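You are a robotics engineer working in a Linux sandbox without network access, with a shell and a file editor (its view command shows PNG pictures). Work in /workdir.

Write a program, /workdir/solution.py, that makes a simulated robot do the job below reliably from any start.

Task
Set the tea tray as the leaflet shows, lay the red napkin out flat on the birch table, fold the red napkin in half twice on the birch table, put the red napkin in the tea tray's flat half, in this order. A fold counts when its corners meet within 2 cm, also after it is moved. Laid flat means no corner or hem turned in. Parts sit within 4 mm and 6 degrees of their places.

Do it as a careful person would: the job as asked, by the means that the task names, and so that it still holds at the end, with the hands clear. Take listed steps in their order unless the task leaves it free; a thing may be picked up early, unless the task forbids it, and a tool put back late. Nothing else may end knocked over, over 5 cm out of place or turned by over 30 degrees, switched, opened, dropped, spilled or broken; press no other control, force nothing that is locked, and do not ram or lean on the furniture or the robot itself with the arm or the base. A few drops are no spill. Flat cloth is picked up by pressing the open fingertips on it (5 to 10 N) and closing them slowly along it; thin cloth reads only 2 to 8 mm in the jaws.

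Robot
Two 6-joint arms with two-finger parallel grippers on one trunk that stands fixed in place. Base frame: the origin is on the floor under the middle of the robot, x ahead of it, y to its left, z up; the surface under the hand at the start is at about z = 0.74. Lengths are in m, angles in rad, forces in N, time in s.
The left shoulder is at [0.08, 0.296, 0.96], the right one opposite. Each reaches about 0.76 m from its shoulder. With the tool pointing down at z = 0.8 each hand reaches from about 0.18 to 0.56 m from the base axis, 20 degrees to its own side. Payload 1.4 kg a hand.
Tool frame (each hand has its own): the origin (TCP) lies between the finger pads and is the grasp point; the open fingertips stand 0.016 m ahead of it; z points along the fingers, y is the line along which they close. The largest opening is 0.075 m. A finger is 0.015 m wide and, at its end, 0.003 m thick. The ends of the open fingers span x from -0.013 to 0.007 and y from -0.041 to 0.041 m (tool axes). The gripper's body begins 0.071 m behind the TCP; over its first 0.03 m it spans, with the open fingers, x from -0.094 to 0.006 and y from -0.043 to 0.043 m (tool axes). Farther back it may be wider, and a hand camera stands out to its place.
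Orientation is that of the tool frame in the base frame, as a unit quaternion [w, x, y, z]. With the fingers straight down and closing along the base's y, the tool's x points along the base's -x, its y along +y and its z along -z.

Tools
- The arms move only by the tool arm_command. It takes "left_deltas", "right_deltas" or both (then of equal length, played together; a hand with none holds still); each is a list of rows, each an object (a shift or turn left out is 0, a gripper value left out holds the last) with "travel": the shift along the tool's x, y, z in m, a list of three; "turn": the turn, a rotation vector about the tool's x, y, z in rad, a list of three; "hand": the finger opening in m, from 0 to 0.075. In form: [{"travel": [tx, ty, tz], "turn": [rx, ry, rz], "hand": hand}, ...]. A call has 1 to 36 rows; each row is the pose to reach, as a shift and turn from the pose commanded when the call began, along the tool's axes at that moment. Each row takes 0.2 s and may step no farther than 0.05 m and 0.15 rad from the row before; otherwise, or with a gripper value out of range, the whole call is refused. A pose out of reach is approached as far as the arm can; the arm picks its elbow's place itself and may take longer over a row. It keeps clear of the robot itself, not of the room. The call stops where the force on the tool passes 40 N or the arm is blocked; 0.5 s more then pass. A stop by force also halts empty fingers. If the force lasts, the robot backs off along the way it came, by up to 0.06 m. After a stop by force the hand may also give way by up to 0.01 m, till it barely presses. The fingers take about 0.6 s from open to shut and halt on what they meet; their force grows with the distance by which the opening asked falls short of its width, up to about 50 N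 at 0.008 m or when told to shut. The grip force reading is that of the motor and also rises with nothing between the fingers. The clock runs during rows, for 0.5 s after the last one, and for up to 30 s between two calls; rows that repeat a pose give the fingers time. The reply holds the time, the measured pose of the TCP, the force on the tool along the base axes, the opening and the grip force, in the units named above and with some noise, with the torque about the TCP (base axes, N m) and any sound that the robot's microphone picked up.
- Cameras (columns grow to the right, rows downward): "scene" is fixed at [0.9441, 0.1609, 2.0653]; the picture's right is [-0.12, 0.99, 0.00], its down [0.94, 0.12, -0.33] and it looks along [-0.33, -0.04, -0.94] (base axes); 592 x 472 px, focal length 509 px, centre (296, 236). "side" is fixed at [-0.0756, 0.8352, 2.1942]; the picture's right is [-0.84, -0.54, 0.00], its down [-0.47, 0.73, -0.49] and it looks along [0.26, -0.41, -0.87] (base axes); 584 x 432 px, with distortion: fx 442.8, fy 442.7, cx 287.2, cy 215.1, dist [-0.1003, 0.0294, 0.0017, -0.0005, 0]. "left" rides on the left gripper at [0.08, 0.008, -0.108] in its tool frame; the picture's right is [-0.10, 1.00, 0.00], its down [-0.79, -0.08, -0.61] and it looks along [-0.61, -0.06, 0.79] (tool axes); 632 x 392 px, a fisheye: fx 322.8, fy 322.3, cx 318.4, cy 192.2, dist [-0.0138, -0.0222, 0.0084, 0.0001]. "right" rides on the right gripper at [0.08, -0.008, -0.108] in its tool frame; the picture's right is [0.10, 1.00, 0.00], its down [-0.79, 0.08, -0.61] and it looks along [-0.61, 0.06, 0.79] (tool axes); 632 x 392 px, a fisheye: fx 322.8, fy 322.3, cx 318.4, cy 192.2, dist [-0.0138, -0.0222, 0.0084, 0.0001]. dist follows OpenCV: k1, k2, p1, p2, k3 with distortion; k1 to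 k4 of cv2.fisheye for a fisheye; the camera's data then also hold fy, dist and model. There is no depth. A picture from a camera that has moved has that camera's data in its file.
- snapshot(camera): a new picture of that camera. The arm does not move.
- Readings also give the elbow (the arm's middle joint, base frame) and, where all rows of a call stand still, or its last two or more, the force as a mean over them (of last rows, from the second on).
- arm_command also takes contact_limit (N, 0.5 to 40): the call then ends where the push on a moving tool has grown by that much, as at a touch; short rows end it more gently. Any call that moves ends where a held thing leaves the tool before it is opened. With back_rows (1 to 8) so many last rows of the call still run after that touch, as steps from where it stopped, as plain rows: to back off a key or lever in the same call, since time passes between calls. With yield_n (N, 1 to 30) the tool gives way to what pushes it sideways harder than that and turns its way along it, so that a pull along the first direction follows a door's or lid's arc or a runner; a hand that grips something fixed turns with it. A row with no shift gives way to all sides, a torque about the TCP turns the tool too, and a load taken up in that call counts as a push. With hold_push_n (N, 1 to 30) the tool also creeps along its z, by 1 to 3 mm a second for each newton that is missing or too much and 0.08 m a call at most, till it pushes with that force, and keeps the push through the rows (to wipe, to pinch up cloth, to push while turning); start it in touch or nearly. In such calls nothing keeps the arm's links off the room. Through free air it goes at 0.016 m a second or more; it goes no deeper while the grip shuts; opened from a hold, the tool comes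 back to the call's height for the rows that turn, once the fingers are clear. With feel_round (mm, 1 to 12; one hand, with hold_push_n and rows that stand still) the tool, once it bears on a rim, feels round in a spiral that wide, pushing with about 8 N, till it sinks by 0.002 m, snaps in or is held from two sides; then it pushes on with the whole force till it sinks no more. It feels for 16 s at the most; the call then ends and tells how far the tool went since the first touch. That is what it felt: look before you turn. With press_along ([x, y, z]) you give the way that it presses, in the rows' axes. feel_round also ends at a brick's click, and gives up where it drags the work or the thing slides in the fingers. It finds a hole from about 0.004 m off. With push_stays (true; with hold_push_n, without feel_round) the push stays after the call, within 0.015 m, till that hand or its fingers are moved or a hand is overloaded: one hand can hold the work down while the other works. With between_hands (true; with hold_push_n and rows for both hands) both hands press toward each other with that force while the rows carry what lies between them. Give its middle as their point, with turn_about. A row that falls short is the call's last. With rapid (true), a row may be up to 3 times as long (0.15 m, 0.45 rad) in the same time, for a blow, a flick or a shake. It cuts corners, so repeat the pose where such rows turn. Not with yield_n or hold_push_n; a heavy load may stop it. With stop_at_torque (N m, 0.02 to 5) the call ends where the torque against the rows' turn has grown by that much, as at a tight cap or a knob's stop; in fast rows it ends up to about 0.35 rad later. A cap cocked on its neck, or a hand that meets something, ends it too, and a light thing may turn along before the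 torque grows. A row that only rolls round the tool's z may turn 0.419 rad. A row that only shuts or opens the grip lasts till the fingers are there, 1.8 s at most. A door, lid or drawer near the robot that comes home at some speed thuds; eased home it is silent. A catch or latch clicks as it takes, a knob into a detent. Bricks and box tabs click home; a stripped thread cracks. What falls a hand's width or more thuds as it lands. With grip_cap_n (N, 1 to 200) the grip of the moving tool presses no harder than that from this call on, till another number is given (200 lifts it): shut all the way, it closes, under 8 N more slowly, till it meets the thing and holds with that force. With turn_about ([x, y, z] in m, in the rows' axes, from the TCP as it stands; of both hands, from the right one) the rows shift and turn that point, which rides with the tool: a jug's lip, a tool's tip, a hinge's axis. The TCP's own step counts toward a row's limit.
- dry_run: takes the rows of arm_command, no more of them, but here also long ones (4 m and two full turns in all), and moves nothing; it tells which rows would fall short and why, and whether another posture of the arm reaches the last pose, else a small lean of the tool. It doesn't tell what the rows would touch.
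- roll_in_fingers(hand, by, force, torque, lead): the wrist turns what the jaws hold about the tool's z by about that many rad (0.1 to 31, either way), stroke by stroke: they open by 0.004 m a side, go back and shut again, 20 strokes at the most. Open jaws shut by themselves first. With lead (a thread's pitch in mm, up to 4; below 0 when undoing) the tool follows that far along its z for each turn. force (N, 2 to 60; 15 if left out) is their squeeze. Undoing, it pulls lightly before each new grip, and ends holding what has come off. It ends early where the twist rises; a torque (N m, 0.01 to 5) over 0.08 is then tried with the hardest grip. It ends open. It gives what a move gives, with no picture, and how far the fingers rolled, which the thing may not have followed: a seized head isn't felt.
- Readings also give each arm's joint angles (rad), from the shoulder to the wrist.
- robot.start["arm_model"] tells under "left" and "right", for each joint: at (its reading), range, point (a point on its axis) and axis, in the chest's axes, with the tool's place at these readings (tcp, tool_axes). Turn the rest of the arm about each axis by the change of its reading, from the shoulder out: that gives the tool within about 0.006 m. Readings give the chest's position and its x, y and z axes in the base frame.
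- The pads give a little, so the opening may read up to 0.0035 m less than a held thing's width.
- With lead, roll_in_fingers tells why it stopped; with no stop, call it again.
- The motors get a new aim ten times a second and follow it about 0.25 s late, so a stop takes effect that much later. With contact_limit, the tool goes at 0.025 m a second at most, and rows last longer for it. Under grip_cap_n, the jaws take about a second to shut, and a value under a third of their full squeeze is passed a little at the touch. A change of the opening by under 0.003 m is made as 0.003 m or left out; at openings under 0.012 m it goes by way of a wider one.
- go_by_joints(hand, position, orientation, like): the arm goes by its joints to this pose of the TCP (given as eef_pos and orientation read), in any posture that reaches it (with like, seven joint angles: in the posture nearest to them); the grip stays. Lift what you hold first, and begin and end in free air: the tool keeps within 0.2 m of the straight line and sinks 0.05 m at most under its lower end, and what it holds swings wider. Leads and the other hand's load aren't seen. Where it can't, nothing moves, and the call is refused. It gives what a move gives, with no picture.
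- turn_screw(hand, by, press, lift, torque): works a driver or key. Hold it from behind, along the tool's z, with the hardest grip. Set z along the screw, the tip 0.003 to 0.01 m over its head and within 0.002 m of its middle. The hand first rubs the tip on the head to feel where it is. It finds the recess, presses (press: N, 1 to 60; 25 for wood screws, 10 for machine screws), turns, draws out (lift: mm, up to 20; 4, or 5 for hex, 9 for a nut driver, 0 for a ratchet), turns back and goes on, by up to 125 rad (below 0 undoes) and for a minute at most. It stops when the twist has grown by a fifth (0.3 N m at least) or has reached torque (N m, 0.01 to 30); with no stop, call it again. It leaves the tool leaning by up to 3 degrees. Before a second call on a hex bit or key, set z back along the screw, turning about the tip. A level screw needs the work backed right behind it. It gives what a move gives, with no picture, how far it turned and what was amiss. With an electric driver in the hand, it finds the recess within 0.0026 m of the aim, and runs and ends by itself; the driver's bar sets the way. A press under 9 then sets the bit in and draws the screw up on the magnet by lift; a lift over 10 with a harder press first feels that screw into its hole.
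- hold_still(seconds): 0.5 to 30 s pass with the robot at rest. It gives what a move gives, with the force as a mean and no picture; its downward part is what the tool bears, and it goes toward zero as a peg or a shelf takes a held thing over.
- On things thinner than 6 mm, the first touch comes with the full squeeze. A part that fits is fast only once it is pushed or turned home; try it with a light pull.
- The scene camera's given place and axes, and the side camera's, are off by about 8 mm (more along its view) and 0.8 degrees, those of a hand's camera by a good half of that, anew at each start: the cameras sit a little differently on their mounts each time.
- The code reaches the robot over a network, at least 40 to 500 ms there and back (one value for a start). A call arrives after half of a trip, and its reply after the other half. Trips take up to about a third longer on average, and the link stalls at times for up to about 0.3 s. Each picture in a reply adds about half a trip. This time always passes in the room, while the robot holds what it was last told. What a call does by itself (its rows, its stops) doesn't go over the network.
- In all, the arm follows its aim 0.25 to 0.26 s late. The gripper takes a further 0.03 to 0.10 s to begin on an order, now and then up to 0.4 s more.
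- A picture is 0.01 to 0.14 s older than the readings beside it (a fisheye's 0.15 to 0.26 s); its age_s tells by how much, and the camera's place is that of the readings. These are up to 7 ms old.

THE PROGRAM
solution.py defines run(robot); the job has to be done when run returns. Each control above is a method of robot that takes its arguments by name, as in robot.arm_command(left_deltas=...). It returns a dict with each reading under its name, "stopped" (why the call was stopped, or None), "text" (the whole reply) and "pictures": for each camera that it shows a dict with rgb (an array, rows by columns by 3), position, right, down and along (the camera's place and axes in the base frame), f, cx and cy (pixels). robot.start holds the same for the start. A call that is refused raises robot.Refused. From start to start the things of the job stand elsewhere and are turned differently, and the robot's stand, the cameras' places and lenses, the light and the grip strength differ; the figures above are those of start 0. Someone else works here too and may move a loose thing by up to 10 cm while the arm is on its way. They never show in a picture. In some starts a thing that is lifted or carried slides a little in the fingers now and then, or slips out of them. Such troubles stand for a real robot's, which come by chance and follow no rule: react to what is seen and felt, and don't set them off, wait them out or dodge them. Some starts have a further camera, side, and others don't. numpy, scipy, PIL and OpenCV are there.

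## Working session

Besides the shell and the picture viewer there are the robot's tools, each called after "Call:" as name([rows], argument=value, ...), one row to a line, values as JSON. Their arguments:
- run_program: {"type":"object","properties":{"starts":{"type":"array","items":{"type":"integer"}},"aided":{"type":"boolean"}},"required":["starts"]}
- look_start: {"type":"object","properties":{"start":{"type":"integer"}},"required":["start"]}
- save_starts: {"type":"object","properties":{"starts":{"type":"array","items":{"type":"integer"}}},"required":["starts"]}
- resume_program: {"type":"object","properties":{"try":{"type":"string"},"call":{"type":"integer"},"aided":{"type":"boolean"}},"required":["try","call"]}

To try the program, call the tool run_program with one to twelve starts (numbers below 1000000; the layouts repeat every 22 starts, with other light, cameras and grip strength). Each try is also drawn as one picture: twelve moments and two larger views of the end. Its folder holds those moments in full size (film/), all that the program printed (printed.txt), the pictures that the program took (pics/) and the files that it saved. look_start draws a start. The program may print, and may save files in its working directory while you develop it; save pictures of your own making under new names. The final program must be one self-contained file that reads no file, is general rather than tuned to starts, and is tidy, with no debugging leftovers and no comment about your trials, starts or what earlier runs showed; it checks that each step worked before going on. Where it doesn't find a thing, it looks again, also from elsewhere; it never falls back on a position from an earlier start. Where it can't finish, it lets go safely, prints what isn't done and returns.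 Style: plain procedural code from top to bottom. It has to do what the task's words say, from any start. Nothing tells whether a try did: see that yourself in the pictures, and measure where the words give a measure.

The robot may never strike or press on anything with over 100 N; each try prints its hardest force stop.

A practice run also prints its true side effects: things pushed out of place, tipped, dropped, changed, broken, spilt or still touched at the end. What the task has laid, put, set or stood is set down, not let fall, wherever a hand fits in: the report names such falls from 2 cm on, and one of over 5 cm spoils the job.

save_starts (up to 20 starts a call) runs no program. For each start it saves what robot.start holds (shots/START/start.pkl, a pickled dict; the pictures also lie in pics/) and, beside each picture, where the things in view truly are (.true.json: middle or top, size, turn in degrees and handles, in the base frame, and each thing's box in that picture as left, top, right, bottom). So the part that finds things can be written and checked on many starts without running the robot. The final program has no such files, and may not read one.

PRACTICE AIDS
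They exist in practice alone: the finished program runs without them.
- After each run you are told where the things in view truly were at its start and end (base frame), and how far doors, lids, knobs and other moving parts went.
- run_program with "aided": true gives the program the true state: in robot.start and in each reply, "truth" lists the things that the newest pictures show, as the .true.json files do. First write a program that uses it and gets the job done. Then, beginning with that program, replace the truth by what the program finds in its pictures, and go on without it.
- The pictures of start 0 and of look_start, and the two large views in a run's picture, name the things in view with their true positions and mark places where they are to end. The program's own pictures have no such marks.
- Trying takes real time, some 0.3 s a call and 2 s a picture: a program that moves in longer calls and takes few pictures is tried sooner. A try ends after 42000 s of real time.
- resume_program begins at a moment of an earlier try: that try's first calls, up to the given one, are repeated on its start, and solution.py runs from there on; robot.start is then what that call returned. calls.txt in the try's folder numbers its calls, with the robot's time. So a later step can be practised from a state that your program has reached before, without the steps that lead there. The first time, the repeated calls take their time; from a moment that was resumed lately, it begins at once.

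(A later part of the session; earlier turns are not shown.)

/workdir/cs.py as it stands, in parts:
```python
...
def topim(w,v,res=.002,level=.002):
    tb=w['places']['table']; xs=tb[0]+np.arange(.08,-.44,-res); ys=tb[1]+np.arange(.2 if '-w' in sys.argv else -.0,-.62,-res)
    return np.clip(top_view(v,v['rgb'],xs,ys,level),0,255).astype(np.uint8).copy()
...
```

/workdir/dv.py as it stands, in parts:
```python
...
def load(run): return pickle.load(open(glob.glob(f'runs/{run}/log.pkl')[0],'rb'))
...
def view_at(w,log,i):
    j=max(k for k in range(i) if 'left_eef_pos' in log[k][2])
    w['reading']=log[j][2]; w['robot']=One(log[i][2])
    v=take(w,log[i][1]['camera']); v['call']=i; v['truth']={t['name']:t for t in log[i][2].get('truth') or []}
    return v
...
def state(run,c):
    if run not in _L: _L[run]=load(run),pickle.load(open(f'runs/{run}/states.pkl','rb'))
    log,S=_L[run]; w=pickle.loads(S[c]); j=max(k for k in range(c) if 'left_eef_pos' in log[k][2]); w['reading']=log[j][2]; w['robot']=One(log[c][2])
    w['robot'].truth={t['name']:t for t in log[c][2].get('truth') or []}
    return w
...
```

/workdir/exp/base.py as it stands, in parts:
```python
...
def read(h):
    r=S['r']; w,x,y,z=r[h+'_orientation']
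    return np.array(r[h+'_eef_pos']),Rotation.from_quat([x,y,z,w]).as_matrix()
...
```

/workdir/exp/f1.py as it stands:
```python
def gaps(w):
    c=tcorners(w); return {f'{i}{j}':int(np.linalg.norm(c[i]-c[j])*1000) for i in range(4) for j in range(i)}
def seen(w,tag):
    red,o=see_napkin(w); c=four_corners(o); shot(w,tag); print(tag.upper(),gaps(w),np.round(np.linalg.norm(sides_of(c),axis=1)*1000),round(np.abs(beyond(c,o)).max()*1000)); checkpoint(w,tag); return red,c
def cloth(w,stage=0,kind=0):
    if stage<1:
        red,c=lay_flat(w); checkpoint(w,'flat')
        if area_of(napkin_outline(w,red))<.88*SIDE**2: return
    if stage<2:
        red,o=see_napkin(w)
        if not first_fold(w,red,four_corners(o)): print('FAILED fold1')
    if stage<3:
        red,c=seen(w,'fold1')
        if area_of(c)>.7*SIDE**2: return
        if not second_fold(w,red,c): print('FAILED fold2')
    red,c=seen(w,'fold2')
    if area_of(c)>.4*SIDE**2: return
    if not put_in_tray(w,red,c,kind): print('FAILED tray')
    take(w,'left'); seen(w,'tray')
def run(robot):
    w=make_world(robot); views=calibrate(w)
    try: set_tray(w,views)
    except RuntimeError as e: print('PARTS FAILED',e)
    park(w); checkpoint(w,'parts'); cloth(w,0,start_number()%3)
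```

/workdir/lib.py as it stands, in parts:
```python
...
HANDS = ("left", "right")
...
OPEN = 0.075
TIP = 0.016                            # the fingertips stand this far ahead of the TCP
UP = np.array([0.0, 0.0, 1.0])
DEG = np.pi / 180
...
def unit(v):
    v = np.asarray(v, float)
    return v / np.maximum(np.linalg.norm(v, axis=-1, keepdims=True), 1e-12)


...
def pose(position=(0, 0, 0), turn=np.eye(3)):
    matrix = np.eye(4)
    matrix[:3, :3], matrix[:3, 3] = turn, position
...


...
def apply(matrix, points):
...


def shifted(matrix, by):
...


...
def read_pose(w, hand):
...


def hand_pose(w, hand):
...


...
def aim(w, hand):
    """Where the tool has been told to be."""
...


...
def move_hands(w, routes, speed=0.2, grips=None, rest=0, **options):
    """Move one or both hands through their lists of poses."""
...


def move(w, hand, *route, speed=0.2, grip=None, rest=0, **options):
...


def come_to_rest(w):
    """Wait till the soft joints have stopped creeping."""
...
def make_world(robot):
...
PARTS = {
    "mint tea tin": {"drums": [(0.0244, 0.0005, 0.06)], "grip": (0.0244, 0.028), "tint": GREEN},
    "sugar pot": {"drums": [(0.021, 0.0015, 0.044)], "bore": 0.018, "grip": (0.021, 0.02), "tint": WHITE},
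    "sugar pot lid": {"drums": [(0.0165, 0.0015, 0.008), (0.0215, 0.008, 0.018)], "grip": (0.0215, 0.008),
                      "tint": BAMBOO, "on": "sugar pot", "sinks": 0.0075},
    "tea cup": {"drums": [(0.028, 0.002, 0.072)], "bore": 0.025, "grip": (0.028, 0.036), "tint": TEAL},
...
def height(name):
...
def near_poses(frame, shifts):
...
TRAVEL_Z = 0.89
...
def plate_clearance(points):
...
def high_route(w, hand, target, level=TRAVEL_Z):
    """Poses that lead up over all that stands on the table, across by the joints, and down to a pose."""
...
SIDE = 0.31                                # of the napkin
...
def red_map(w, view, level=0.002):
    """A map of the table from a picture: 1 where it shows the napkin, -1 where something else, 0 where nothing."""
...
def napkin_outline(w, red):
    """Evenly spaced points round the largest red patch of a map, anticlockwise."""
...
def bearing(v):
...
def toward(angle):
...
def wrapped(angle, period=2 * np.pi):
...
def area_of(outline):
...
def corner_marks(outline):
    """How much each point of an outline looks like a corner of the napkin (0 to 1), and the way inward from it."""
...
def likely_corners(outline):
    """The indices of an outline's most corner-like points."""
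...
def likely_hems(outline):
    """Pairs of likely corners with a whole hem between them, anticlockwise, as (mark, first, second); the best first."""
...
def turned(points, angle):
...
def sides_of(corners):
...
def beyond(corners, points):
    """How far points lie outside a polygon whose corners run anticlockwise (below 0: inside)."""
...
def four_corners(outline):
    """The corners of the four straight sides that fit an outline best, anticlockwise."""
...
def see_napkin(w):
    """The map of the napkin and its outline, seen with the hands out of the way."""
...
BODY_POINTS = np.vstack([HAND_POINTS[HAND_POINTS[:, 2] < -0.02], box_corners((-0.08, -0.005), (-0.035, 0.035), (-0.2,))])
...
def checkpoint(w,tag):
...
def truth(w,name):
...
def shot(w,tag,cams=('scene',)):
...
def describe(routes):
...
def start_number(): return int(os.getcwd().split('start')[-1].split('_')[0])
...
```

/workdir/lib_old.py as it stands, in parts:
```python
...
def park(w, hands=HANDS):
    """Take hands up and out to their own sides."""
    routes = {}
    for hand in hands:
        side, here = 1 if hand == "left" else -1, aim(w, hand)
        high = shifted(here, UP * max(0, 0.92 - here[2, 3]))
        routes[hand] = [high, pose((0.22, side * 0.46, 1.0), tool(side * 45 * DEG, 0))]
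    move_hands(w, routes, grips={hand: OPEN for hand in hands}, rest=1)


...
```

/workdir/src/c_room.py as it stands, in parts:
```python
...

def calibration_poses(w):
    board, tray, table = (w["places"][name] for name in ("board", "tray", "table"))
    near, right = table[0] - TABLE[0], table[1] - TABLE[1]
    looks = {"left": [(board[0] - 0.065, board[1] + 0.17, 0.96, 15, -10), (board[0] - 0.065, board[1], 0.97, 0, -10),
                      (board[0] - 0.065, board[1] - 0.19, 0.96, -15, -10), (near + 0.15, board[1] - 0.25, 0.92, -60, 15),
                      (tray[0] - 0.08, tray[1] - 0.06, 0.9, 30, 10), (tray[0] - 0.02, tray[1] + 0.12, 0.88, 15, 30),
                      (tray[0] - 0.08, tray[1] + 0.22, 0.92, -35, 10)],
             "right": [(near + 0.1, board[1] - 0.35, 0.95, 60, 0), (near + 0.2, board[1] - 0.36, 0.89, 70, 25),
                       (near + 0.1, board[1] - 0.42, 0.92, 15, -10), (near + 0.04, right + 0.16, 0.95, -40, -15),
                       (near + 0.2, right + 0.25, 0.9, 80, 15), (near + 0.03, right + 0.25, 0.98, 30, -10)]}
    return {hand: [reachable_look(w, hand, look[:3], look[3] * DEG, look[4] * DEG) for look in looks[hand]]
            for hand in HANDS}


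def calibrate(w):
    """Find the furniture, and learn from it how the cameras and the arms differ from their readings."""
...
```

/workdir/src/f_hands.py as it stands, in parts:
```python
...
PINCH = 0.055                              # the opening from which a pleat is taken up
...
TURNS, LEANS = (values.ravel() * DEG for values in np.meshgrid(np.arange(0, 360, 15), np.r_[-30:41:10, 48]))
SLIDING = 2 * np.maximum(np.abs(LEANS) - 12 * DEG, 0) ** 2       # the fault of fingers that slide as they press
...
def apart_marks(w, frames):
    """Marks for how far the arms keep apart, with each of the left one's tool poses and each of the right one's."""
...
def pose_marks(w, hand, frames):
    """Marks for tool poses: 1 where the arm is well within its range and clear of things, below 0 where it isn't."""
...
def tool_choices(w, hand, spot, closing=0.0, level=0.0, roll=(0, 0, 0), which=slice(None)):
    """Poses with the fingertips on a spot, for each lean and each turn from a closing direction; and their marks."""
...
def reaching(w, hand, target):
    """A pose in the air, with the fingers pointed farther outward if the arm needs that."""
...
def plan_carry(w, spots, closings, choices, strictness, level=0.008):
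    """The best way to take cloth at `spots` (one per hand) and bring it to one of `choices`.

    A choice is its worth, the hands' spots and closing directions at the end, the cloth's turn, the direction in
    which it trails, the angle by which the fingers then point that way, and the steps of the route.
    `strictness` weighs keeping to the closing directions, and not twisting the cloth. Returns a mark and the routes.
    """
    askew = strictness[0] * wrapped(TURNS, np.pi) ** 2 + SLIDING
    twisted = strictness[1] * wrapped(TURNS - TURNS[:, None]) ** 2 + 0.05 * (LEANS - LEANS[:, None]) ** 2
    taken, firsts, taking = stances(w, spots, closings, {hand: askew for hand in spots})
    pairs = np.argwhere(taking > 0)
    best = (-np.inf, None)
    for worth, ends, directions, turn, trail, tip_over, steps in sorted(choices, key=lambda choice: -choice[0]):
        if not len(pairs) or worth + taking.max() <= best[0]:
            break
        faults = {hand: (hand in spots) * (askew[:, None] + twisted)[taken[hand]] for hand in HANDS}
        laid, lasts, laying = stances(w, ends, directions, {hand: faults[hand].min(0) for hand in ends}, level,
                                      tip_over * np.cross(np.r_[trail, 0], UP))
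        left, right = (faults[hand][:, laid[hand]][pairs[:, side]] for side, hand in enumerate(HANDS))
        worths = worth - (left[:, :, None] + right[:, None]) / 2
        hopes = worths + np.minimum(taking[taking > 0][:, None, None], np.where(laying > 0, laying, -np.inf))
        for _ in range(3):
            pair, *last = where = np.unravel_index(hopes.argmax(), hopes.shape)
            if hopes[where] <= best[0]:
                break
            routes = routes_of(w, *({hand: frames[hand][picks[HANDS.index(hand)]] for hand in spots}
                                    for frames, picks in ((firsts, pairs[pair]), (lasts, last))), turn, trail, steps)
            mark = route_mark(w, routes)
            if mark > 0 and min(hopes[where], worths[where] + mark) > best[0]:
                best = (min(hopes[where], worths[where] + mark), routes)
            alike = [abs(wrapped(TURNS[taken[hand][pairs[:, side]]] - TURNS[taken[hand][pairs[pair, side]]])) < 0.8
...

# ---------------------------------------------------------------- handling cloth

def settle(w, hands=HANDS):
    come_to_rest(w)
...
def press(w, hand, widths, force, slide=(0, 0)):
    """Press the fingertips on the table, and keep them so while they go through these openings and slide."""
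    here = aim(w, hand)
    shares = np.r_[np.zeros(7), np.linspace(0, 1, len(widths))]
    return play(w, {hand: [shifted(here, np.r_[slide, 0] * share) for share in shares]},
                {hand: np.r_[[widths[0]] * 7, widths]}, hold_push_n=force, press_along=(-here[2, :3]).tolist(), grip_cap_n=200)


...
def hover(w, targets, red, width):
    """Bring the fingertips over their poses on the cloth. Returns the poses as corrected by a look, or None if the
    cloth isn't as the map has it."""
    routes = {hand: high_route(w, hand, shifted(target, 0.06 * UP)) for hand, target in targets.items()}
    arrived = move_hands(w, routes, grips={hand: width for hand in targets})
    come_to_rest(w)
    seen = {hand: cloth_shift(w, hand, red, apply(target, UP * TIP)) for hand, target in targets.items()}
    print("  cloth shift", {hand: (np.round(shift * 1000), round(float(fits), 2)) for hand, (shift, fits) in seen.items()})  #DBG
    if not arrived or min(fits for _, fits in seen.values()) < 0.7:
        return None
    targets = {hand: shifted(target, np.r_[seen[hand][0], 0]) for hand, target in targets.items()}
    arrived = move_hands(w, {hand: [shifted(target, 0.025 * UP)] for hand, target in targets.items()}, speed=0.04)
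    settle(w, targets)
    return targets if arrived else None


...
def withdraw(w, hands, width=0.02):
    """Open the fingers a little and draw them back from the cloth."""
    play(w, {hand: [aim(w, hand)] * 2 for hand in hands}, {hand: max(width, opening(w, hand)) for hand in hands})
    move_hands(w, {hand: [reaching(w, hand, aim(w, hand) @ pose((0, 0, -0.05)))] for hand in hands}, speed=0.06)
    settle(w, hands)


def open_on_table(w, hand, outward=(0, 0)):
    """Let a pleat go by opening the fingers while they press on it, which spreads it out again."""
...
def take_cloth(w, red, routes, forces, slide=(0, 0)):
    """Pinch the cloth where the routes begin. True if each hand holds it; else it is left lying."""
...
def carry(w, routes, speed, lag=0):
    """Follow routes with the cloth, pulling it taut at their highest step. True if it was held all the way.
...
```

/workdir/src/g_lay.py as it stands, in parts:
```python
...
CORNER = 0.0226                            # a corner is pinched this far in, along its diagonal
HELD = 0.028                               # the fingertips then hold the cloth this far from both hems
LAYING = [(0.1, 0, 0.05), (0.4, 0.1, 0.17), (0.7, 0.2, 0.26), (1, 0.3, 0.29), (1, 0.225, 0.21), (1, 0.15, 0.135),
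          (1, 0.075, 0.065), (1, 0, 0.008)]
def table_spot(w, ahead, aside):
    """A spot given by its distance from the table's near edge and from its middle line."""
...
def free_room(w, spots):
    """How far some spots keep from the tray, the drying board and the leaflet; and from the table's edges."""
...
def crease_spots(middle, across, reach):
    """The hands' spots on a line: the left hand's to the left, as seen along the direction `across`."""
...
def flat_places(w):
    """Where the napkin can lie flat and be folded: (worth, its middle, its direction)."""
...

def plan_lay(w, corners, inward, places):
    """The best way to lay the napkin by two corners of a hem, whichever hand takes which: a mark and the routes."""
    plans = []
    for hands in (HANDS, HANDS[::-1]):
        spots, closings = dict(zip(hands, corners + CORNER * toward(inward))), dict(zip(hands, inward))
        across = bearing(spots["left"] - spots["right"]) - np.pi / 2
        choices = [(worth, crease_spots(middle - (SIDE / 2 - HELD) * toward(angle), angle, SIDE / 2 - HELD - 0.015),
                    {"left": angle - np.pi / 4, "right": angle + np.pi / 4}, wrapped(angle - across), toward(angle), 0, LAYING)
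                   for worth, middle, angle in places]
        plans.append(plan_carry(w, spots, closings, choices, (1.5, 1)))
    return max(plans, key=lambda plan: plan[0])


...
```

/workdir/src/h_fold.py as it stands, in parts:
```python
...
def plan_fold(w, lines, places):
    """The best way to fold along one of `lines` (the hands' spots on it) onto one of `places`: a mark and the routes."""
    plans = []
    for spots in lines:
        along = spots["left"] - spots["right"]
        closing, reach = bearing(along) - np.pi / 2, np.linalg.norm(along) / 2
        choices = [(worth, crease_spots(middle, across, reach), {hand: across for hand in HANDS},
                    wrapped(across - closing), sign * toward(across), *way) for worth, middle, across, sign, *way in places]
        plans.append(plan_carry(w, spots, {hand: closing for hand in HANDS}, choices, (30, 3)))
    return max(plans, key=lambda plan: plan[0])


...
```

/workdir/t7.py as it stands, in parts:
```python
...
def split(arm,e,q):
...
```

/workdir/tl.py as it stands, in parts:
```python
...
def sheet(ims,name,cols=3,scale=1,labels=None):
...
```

View /workdir/v/a.png

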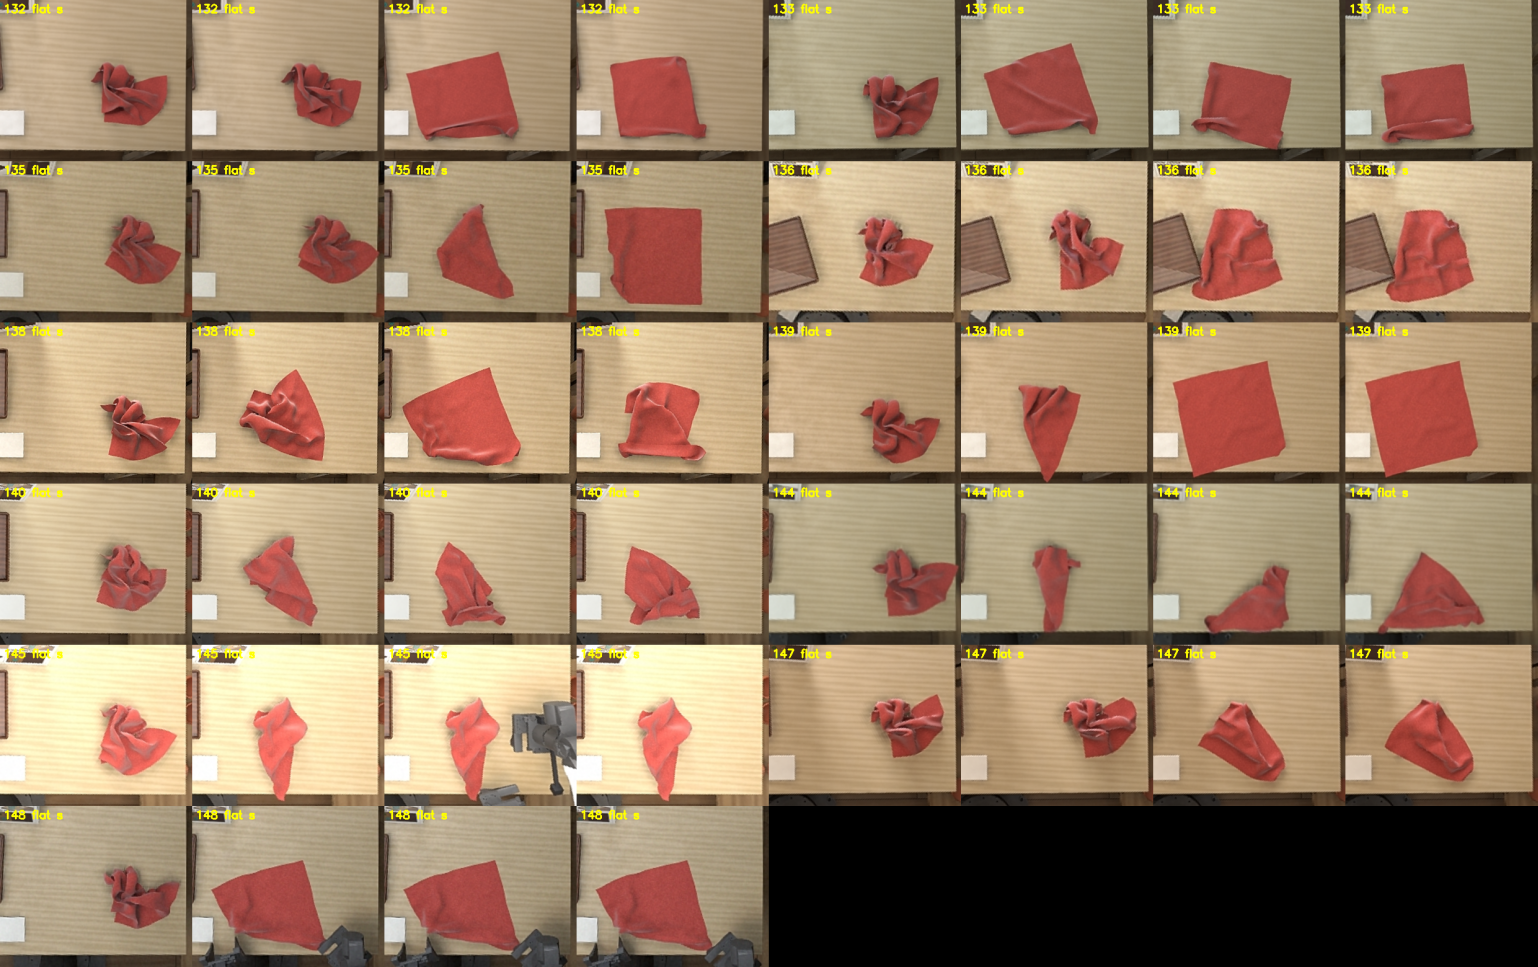

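```bash
cd /workdir && python3 cs.py 040_start132,040_start133,040_start139,040_start148 hang left,right 6 0.8; for s in 145 148; do echo "== $s"; sed -n '/CHECKPOINT parts/,$p' runs/040_start$s/dbg.txt | grep -v "^  look\|CHECKPOINT\|  hem\|FLAT" | cut -c1-330 | head -22; done
```

```text
== 145
SHOT 393 flat t 705 open 0.37 top 55 sides [113, 145, 253, 178] diag [256, 174] z [12, 1, 21, 1] w [749, 749]
  drag out {'r': [(19, 0), (-75, 0)]}
  cloth shift {'right': (array([ 4., 10.]), 0.97)}
  pinch right 0.0019 [-4.7  2.  -1.3]
SHOT 405 hang t 738 open 0.17 top 315 sides [82, 298, 305, 101] diag [314, 151] z [1, 28, 315, 23] w [749, 19]
SHOT 415 flat t 759 open 0.33 top 52 sides [70, 218, 188, 65] diag [248, 84] z [1, 8, 29, 1] w [749, 749]
  !! 416 766.8 ['left hand out of reach, approached as far as the arm can: row 21 (row 21: the arm would meet the other arm; short by 0.01 m and 0.017 rad)', 'right hand out of reach, approached as far as the arm can: row 21 (row 21: the arm would meet the other arm; short by 0.01 m and 0.017 rad)']
  cloth shift {'left': (array([-0., -0.]), 0.95), 'right': (array([12.,  8.]), 0.87)}
  !! 421 774.1 ['left hand out of reach, approached as far as the arm can: row 1 (row 1: the arm would meet the other arm; short by 0.018 m and 0.0 rad)']
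  !! 422 775.4 ['left hand out of reach, approached as far as the arm can: row 1 (row 1: the arm would meet the other arm; short by 0.019 m and 0.0 rad)']
  !! 423 776.6 ['left hand out of reach, approached as far as the arm can: row 1 (row 1: the arm would meet the other arm; short by 0.019 m and 0.0 rad)']
SHOT 425 flat t 777 open 0.33 top 52 sides [70, 218, 188, 65] diag [248, 84] z [1, 8, 29, 1] w [749, 749]
  !! 426 781.5 ['left hand out of reach, approached as far as the arm can: row 5 (row 5: the arm would meet the other arm; short by 0.011 m and 0.017 rad)', 'right hand out of reach, approached as far as the arm can: row 5 (row 5: the arm would meet the other arm; short by 0.019 m and 0.105 rad)']
  cloth shift {'left': (array([22.,  2.]), 0.78), 'right': (array([-0., -0.]), 0.0)}
SHOT 433 flat t 793 open 0.33 top 52 sides [70, 218, 188, 65] diag [248, 84] z [1, 8, 29, 1] w [746, 749]
== 148
SHOT 313 flat t 462 open 0.32 top 59 sides [99, 156, 245, 168] diag [238, 123] z [13, 1, 28, 1] w [749, 749]
  cloth shift {'left': (array([-2., -8.]), 0.88), 'right': (array([16., -2.]), 0.91)}
  pinch left 0.0025 [ 11.9 -13.8  -2.1]
  pinch right 0.0018 [-6.1  1.1 -2.1]
  taut 3 [274. 255. 225.]
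SHOT 333 hang t 503 open 0.17 top 310 sides [234, 274, 279, 105] diag [350, 251] z [127, 55, 310, 225] w [25, 18]
  !! 340 517.8 ["left hand out of reach, approached as far as the arm can: row 3 (row 3: the arm would meet the robot's body; short by 0.01 m and 0.017 rad)"]
  !! 343 521.4 ["left hand out of reach, approached as far as the arm can: row 1 (row 1: the arm would meet the robot's body; short by 0.019 m and 0.0 rad)"]
  !! 344 522.3 ["left hand out of reach, approached as far as the arm can: row 1 (row 1: the arm would meet the robot's body; short by 0.02 m and 0.0 rad)"]
  !! 345 523.2 ["left hand out of reach, approached as far as the arm can: row 1 (row 1: the arm would meet the robot's body; short by 0.02 m and 0.0 rad)"]
SHOT 347 flat t 523 open 0.71 top 43 sides [311, 306, 268, 162] diag [423, 267] z [1, 1, 7, 1] w [749, 749]
  !! 348 526.3 ["left hand out of reach, approached as far as the arm can: row 1 (row 1: the arm would meet the robot's body; short by 0.02 m and 0.0 rad)"]
  cloth shift {'right': (array([-0., -4.]), 0.99), 'left': (array([ 14., -36.]), 0.81)}
  !! 352 530.9 ["left hand out of reach, approached as far as the arm can: row 1 (row 1: the arm would meet the robot's body; short by 0.02 m and 0.0 rad)"]
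  !! 353 531.8 ["left hand out of reach, approached as far as the arm can: row 1 (row 1: the arm would meet the robot's body; short by 0.02 m and 0.0 rad)"]
  !! 354 532.6 ["left hand out of reach, approached as far as the arm can: row 1 (row 1: the arm would meet the robot's body; short by 0.02 m and 0.0 rad)"]
SHOT 356 flat t 533 open 0.71 top 43 sides [311, 306, 268, 162] diag [423, 267] z [1, 1, 7, 1] w [749, 749]
  !! 357 535.4 ["left hand out of reach, approached as far as the arm can: row 1 (row 1: the arm would meet the robot's body; short by 0.02 m and 0.0 rad)"]
  cloth shift {'right': (array([-0., -0.]), 0.99), 'left': (array([ 12., -38.]), 0.83)}
  !! 362 540.8 ["left hand out of reach, approached as far as the arm can: row 1 (row 1: the arm would meet the robot's body; short by 0.02 m and 0.0 rad)"]
  !! 363 541.6 ["left hand out of reach, approached as far as the arm can: row 1 (row 1: the arm would meet the robot's body; short by 0.02 m and 0.0 rad)"]
  !! 364 542.5 ["left hand out of reach, approached as far as the arm can: row 1 (row 1: the arm would meet the robot's body; short by 0.02 m and 0.0 rad)"]
```

View /workdir/v/a.png

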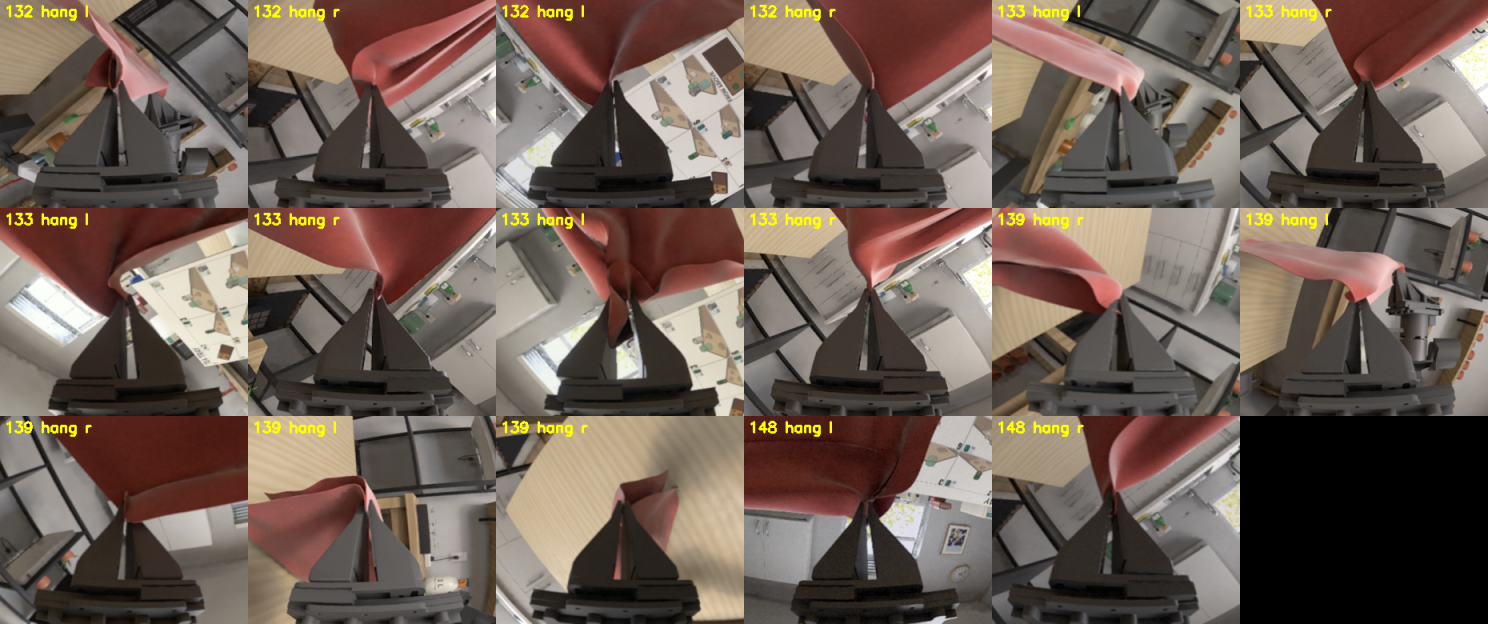

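```bash
cd /workdir && grep -h "FLAT 0.9\|FLAT 1\|SHOT.*open 0.9\|FOLD\|TRAY\|  fold\|FAILED" runs/040_start13[59]/dbg.txt | cut -c1-170; python3 t35.py 040_start148 335 344 | cut -c1-150; python3 - <<'E'
from dv import *
run='040_start148'; log=load(run); w=state(run,333); w['reading']=log[340][2]; p=read_pose(w,'left'); print(p); P=apply(p,BODY_POINTS); print(plate_clearance(P),P[np.argsort(P[:,0])[:4]], plate_clearance(apply(hand_pose(w,'left'),BODY_POINTS)))
E
```

```text
SHOT 397 flat t 727 open 0.93 top 21 sides [311, 307, 258, 247] diag [439, 342] z [1, 7, 1, 2] w [749, 749]
FLAT 0.923 [268. 311. 312. 308.] [22.  4.  6.  8.] 38 [0.035 0.022]
  fold 0.84 {'l': [(-91, 0), (-147, 35)], 'r': [(89, 10), (50, 31)]}
FOLD1 {'10': 311, '20': 320, '21': 13, '30': 42, '31': 284, '32': 294} [149. 322. 153. 307.] 10
  fold 0.78 {'l': [(-76, 30), (-90, 41)], 'r': [(-256, 30), (90, 41)]}
FOLD2 {'10': 10, '20': 32, '21': 30, '30': 49, '31': 46, '32': 18} [155. 154. 152. 156.] 11
TRAY {'10': 36, '20': 49, '21': 30, '30': 41, '31': 38, '32': 20} [148. 190. 173. 134.] 18
SHOT 507 flat t 869 open 0.98 top 9 sides [288, 289, 313, 314] diag [444, 406] z [5, 1, 0, 1] w [750, 750]
FLAT 0.989 [315. 299. 308. 313.] [ 1. 15.  2.  5.] 11 [ 0.014 -0.02 ]
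SHOT 515 flat t 885 open 0.98 top 9 sides [288, 289, 313, 314] diag [444, 406] z [5, 1, 0, 1] w [750, 750]
FLAT 0.989 [315. 299. 308. 314.] [ 0. 15.  2.  5.] 11 [ 0.014 -0.02 ]
  fold 0.49 {'l': [(-76, 30), (-135, 36)], 'r': [(-256, 10), (45, 36)]}
FOLD1 {'10': 63, '20': 348, '21': 301, '30': 316, '31': 268, '32': 33} [155. 352. 150. 315.] 34
  fold -inf None
FAILED fold2
FOLD2 {'10': 63, '20': 348, '21': 301, '30': 316, '31': 268, '32': 33} [155. 352. 150. 315.] 34
335 508 20 {} [0.351 0.022 0.768] lean 48 w 0.0025 F [-0.2, -2.2, 4.3] 
337 512 12 {'hold_push_n': 4, 'grip_cap_n': 200} [0.342 0.056 0.764] lean 51 w 0.0547 F [1.7, -5.4, -0.6] 
338 516 0 {'hold_push_n': 4, 'grip_cap_n': 200} [0.341 0.059 0.764] lean 50 w 0.0547 F [1.6, -5.0, 0.5] 
339 516 2 {} [0.341 0.059 0.764] lean 50 w 0.0547 F [-0.1, -3.6, 1.3] 
340 518 6 {} [0.323 0.063 0.768] lean 50 w 0.0547 F [3.0, -3.2, -4.1] 
343 521 18 {} [0.323 0.066 0.768] lean 49 w 0.0749 F [1.3, -1.6, -4.0] 
[[-0.6354 -0.2804  0.7195  0.3185]
 [-0.2402  0.9573  0.1609  0.0575]
 [-0.7339 -0.0706 -0.6756  0.761 ]
 [ 0.      0.      0.      1.    ]]
-0.0026801538921454827 [[ 0.1523  0.0338  0.7737]
 [ 0.1652 -0.0103  0.7769]
 [ 0.168   0.06    0.8973]
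 [ 0.1724  0.0383  0.7548]] 0.00040911706509838986
```

```bash
cd /workdir && python3 - <<'E'
s=open('src/c_room.py').read()
old=s[s.index("    for _ in range(3):\n        routes = {hand: high_route(w, hand, rests"):s.index("def calibration_poses")]
s=s.replace(old,"    return go_high(w, {hand: rests[hand] for hand in hands}, OPEN, 0.92)\n\n\n")
open('src/c_room.py','w').write(s)

s=open('src/f_hands.py').read()
s=s.replace('''# ---------------------------------------------------------------- handling cloth

''','''def go_high(w, targets, width, level=TRAVEL_Z):
    """Take hands to their poses by the high route: together, or one by one where they might meet. True if they are there."""
    for way in ((1, 0, 0), (0, 1, 0.5), (1, 1, 1), None):
        routes = {hand: high_route(w, hand, target, level) for hand, target in targets.items()}
        turns = [list(routes)]
        if len(routes) > 1:
            marks = np.minimum(apart_marks(w, {hand: [aim(w, hand)] + routes[hand] for hand in HANDS}), 2)
            orders = [np.diag(marks), np.r_[marks[:, 0], marks[-1]], np.r_[marks[0], marks[:, -1]]]
            turns = [turns, [["left"], ["right"]], [["right"], ["left"]]][np.argmax([order.mean() for order in orders])]
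        if all([move_hands(w, {hand: routes[hand] for hand in turn}, grips={hand: width for hand in turn}, rest=1)
                for turn in turns]):
            return True
        for hand in targets if way else ():
            outward = np.multiply(way, (1, np.sign(w["arms"][hand]["base"][1]), 1))
            move(w, hand, shifted(aim(w, hand), 0.04 * outward), speed=0.08)
    return False


# ---------------------------------------------------------------- handling cloth

''')
s=s.replace('''    routes = {hand: high_route(w, hand, shifted(target, 0.06 * UP)) for hand, target in targets.items()}
    arrived = move_hands(w, routes, grips={hand: width for hand in targets})
    come_to_rest(w)
''','''    if not go_high(w, {hand: shifted(target, 0.06 * UP) for hand, target in targets.items()}, width):
        return None
    come_to_rest(w)
''')
s=s.replace("if not arrived or min(fits","if min(fits")
s=s.replace('''    move_hands(w, {hand: [reaching(w, hand, aim(w, hand) @ pose((0, 0, -0.05)))] for hand in hands}, speed=0.06)
''','''    routes = {}
    for hand in hands:
        ways = unit(np.linspace(-aim(w, hand)[:3, 2], UP + (0.4, 0, 0), 6))
        frames = near_poses(aim(w, hand), 0.05 * ways)
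        routes[hand] = [frames[np.argmax(np.minimum(pose_marks(w, hand, frames), 0.5) - 0.02 * np.arange(6))]]
    move_hands(w, routes, speed=0.06)
''')
s=s.replace('''    here = aim(w, hand)
    shares''','''    here = aim(w, hand)
    shares''')
open('src/f_hands.py','w').write(s)

s=open('src/g_lay.py').read()
s=s[:s.index("def plan_lay(")]+'''def plan_lay(w, spots, inward, places):
    """The best way to lay the napkin by two corners of a hem, whichever hand takes which: a mark and the routes."""
    plans = []
    for hands in (HANDS, HANDS[::-1]):
        taken = dict(zip(hands, spots))
        across = bearing(taken["left"] - taken["right"]) - np.pi / 2
        choices = [(worth - 0.3 * (hands != HANDS), crease_spots(middle - (SIDE / 2 - HELD) * toward(angle), angle, SIDE / 2 - HELD),
                    {"left": angle - np.pi / 4, "right": angle + np.pi / 4}, wrapped(angle - across), toward(angle), 0, LAYING)
                   for worth, middle, angle in places]
        plans.append(plan_carry(w, taken, dict(zip(hands, inward)), choices, (2, 1, 3)))
    return max(plans, key=lambda plan: plan[0])


def lay_by_hem(w, red, routes):
    """Hang the napkin up by two corners and draw it down onto the table. False if they couldn't be taken."""
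    if not take_cloth(w, red, routes, {hand: 7 for hand in routes}):
        return False
    along = unit(routes["left"][-1][:3, 3] - routes["right"][-1][:3, 3])
    slack = {hand: route[:1] + [shifted(step, -0.02 * side * along * (index > 0)) for index, step in enumerate(route[1:])]
             for (hand, route), side in zip(sorted(routes.items()), (1, -1))}
    carry(w, slack, 0.15, 0.014)
    settle(w)
    for hand, side in zip(HANDS, (1, -1)):
        closing, ways = unit(aim(w, hand)[:2, 1]), np.array([side * along[:2], turned(along[:2], np.pi / 2)])
        open_on_table(w, hand, (PINCH / 2 * np.abs(ways @ closing) + 0.008) @ ways)
    withdraw(w, HANDS)
    return True


def drag_out(w, red, outline, places):
    """Hang the napkin up by one corner, or failing that by its edge, and draw it down onto the table."""
    marks, inward = corner_marks(outline)
    plans = []
    for index in set(likely_corners(outline)) | set(range(0, len(outline), 40)):
        spot = outline[index] + 0.03 * toward(inward[index])
        for hand in HANDS:
            choices = [(marks[index] + w["chance"].uniform(0, 0.3), {hand: places[0][1] - 0.18 * toward(angle)}, {hand: angle},
                        wrapped(angle - inward[index]), toward(angle), 0, LAYING) for angle in (-45 * DEG, 0, 45 * DEG)]
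            plans.append(plan_carry(w, {hand: spot}, {hand: inward[index]}, choices, (0.5, 0.05, 1)))
    routes = max(plans, key=lambda plan: plan[0])[1]
    print("  drag out", routes and describe(routes))  #DBG
    if routes and take_cloth(w, red, routes, {hand: 7 for hand in routes}):
        carry(w, routes, 0.15)
        settle(w)
        for hand in routes:
            open_on_table(w, hand)
        withdraw(w, routes)


def stroke(w, red, spots, by):
    """Press the fingertips on the first of some spots that a hand gets at well, and slide the cloth along the table."""
    options = []
    for rank, spot in enumerate(spots):
        for hand in HANDS:
            frames, marks = tool_choices(w, hand, spot)
            marks = np.minimum(marks, tool_choices(w, hand, spot + by)[1])
            best = np.argmax(np.minimum(marks, 0.5) - SLIDING - 0.1 * LEANS ** 2 + 0.1 * marks)
            options.append((marks[best] > -0.1, min(marks[best], 0.5) - SLIDING[best] - 0.05 * rank, hand, frames[best]))
    reached, _, hand, target = max(options, key=lambda option: option[:2])
    print("  stroke", hand, reached, round(_, 2), np.round(apply(target, UP * TIP)[:2], 3), np.round(by * 1000), round(np.arccos(-target[2, 2]) / DEG))  #DBG
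    targets = hover(w, {hand: target}, red, STROKE) if reached else None
    if targets and move(w, hand, shifted(targets[hand], 0.006 * UP), speed=0.04):
        press(w, hand, [STROKE] * min(29, 2 + int(np.linalg.norm(by) / 0.008)), 3, by + 0.006 * unit(by))
        withdraw(w, [hand], STROKE)


def full_square(outline):
    """The corners that the napkin would have if all of its outline that isn't turned in stayed where it is."""
    def corners_of(x):
        return x[:2] + np.array([(0, 0), (1, 0), (1, 1), (0, 1)]) @ toward(x[2:]) * SIDE

    def misfit(x):
        gaps = beyond(corners_of(x), outline) / 0.003
        return np.r_[np.where(gaps > 0, gaps / 2, np.tanh(gaps / 2)), (x[3] - x[2] - np.pi / 2) / DEG / 2]

    corners = four_corners(outline)
    starts = [np.r_[corner, angle, angle + np.pi / 2] for corner, side in zip(corners, bearing(sides_of(corners)))
              for angle in (side, side - 8 * DEG)]
    return corners_of(min((least_squares(misfit, start, max_nfev=30) for start in starts), key=lambda found: found.cost).x)


def is_flat(outline):
    """Whether an outline is that of the whole napkin: four full, straight hems that end in sharp corners."""
    corners = four_corners(outline)
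    return (cdist(corners, outline).min(1).max() < 0.008 and np.abs(beyond(corners, outline)).max() < 0.01
            and np.linalg.norm(sides_of(corners), axis=1).min() > SIDE - 0.012)


def shift_napkin(w, red, outline, by):
    """Slide the whole napkin along the table, pulling rather than pushing it."""
    stroke(w, red, [outline.mean(0) + ahead * unit(by) for ahead in (0.08, 0.04, 0, -0.04)], by)


def smooth(w, red, outline, home, away):
    """Work on the corner that falls shortest: drawing the napkin away from it unrolls what is turned under, and
    stroking it outward draws out pleats and what is turned over."""
    square = full_square(outline)
    gaps = cdist(square, outline)
    lacks, middle = gaps.min(1), square.mean(0)
    worst = lacks.argmax()
    print("  lacks", np.round(lacks * 1000), np.round(square, 2).tolist(), "away" if away else "out")  #DBG
    if away:
        way = unit(unit(lacks @ (middle - square)) + 2 * np.clip(home - middle, -0.2, 0.2) + (0.5, 0))
        shift_napkin(w, red, outline, min(0.1, 0.025 + 2.5 * lacks[worst]) * way)
    else:
        nearest = outline[gaps[worst].argmin()]
        way = unit(unit(square[worst] - nearest) * lacks[worst] + 0.02 * unit(square[worst] - middle))
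        stroke(w, red, [nearest - inset * way for inset in (0.014, 0.03)], min(0.07, 0.015 + 1.3 * lacks[worst]) * way)


def best_lay(w, outline, places, inset):
    """The best plan for laying the napkin by one of the hems that its outline suggests: its routes, and the hem."""
    inward, best = corner_marks(outline)[1], (-np.inf, None, None)
    for mark, *ends in likely_hems(outline)[:4]:
        worth, routes = plan_lay(w, outline[ends] + inset * toward(inward[ends]), inward[ends], places)
        print("  hem", round(mark, 2), np.round(outline[ends], 2).tolist(), round(worth, 2), routes and describe(routes))  #DBG
        best = max(best, (max(worth - places[0][0], 0) + 4 * mark, routes, ends), key=lambda plan: plan[0])
    return best[1:]


def lay_flat(w):
    """Lay the napkin out till it is flat and lies where it can be folded. Returns its map and its corners."""
    smoothings = pulls = misses = 0
    for _ in range(14):
        red, outline = see_napkin(w)
        places, corners = flat_places(w), four_corners(outline)
        home = places[0][1]
        shot(w, "flat", w["fixed"][:1]); checkpoint(w, "flat%d" % _)  #DBG
        print("FLAT", round(area_of(outline) / SIDE ** 2, 3), np.round(np.linalg.norm(sides_of(corners), axis=1) * 1000), np.round(cdist(corners, outline).min(1) * 1000), round(np.abs(beyond(corners, outline)).max() * 1000), np.round(home - corners.mean(0), 3))  #DBG
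        if is_flat(outline):
            if np.linalg.norm(home - corners.mean(0)) < 0.03 and min(free_room(w, corners)) > 0.003:
                return red, corners
            shift_napkin(w, red, outline, home - corners.mean(0))
        elif area_of(outline) > 0.7 * SIDE ** 2 and smoothings < 8:
            smooth(w, red, outline, home, smoothings % 3 == 0)
            smoothings += 1
        else:
            routes, ends = best_lay(w, outline, places, CORNER + 0.005 * min(misses, 2))
            leaning = not routes or max(route[0][2, 2] for route in routes.values()) > -np.cos(22 * DEG)
            if ends and leaning and pulls < 2:
                end = ends[outline[ends, 1].argmax()]
                spot = outline[end] + 0.028 * toward(corner_marks(outline)[1][end])
                stroke(w, red, [spot], table_spot(w, 0.07, -0.14) - spot)
                pulls += 1
            elif routes and misses < 4:
                misses = 0 if lay_by_hem(w, red, routes) else misses + 1
                smoothings, pulls = 0, pulls * (misses > 0)
            else:
                drag_out(w, red, outline, places)
                smoothings = pulls = misses = 0
    return red, corners
'''
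s=s.replace('''LAYING = [''','''STROKE = 0.004                             # the opening with which cloth is stroked
LAYING = [''')
open('src/g_lay.py','w').write(s)

s=open('src/f_hands.py').read()
s=s.replace('''    `strictness` weighs keeping to the closing directions, and not twisting the cloth. Returns a mark and the routes.
''','''    `strictness` weighs keeping to the closing directions, not twisting the cloth, and pinching with upright fingers.
    Returns a mark and the routes.
''')
s=s.replace("askew = strictness[0] * wrapped(TURNS, np.pi) ** 2 + SLIDING\n    twisted","askew = strictness[0] * wrapped(TURNS, np.pi) ** 2 + strictness[2] * SLIDING\n    twisted")
open('src/f_hands.py','w').write(s)
s=open('src/h_fold.py').read()
s=s.replace("choices, (30, 3)))","choices, (30, 3, 1)))")
open('src/h_fold.py','w').write(s)
E
cat > exp/f2.py <<'E'
def run(robot):
    w=make_world(robot); views=calibrate(w)
    for n in PARTS:
        t=robot.truth.get(n)
        if t: w['parts'][n]=pose(np.array(t['centre'])-UP*height(n)/2+np.r_[w['places']['table'][:2]-robot.truth['birch table']['top'][:2],0])
    cloth(w,0,start_number()%3)
E
sed -i 's/^def run(robot):/def run_all(robot):/; s/if area_of(napkin_outline(w,red))<.88\*SIDE\*\*2: return/if not is_flat(napkin_outline(w,red)): return/' exp/f1.py
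./build.py exp/f1.py exp/f2.py && cat > t39.py <<'E'
from dv import *
import time
ims=[]
for run,k in (('040_start132',2),('040_start133',1),('040_start135',3),('040_start138',2),('040_start139',2),('040_start133',2)):
    log=load(run); c=[int(l.split()[1]) for l in open(f'runs/{run}/dbg.txt') if l.startswith('SHOT') and l.split()[2]=='flat'][k]
    w=state(run,c); v=view_at(w,log,c); o=napkin_outline(w,red_map(w,v)); t=time.time(); q=full_square(o); print(run,round(time.time()-t,2),np.round(cdist(q,o).min(1)*1000),is_flat(o))
    from cs import topim
    im=topim(w,v).copy(); tb=w['places']['table']; px=np.c_[(tb[1]-q[:,1])/.002,(tb[0]+.08-q[:,0])/.002]; cv2.polylines(im,[np.int32(px)],True,(0,255,0),1); ims.append(im)
sheet(ims,'a',6,.8)
E
python3 t39.py
```

```text
040_start132 0.11 [ 6.  3. 91. 47.] False
040_start133 0.13 [  2. 103.  17.  18.] False
040_start135 0.07 [ 7.  8. 56.  3.] False
040_start138 0.1 [  6.  11. 123.  17.] False
040_start139 0.09 [ 8.  3.  3. 18.] False
040_start133 0.07 [ 5. 44. 97. 72.] False
```

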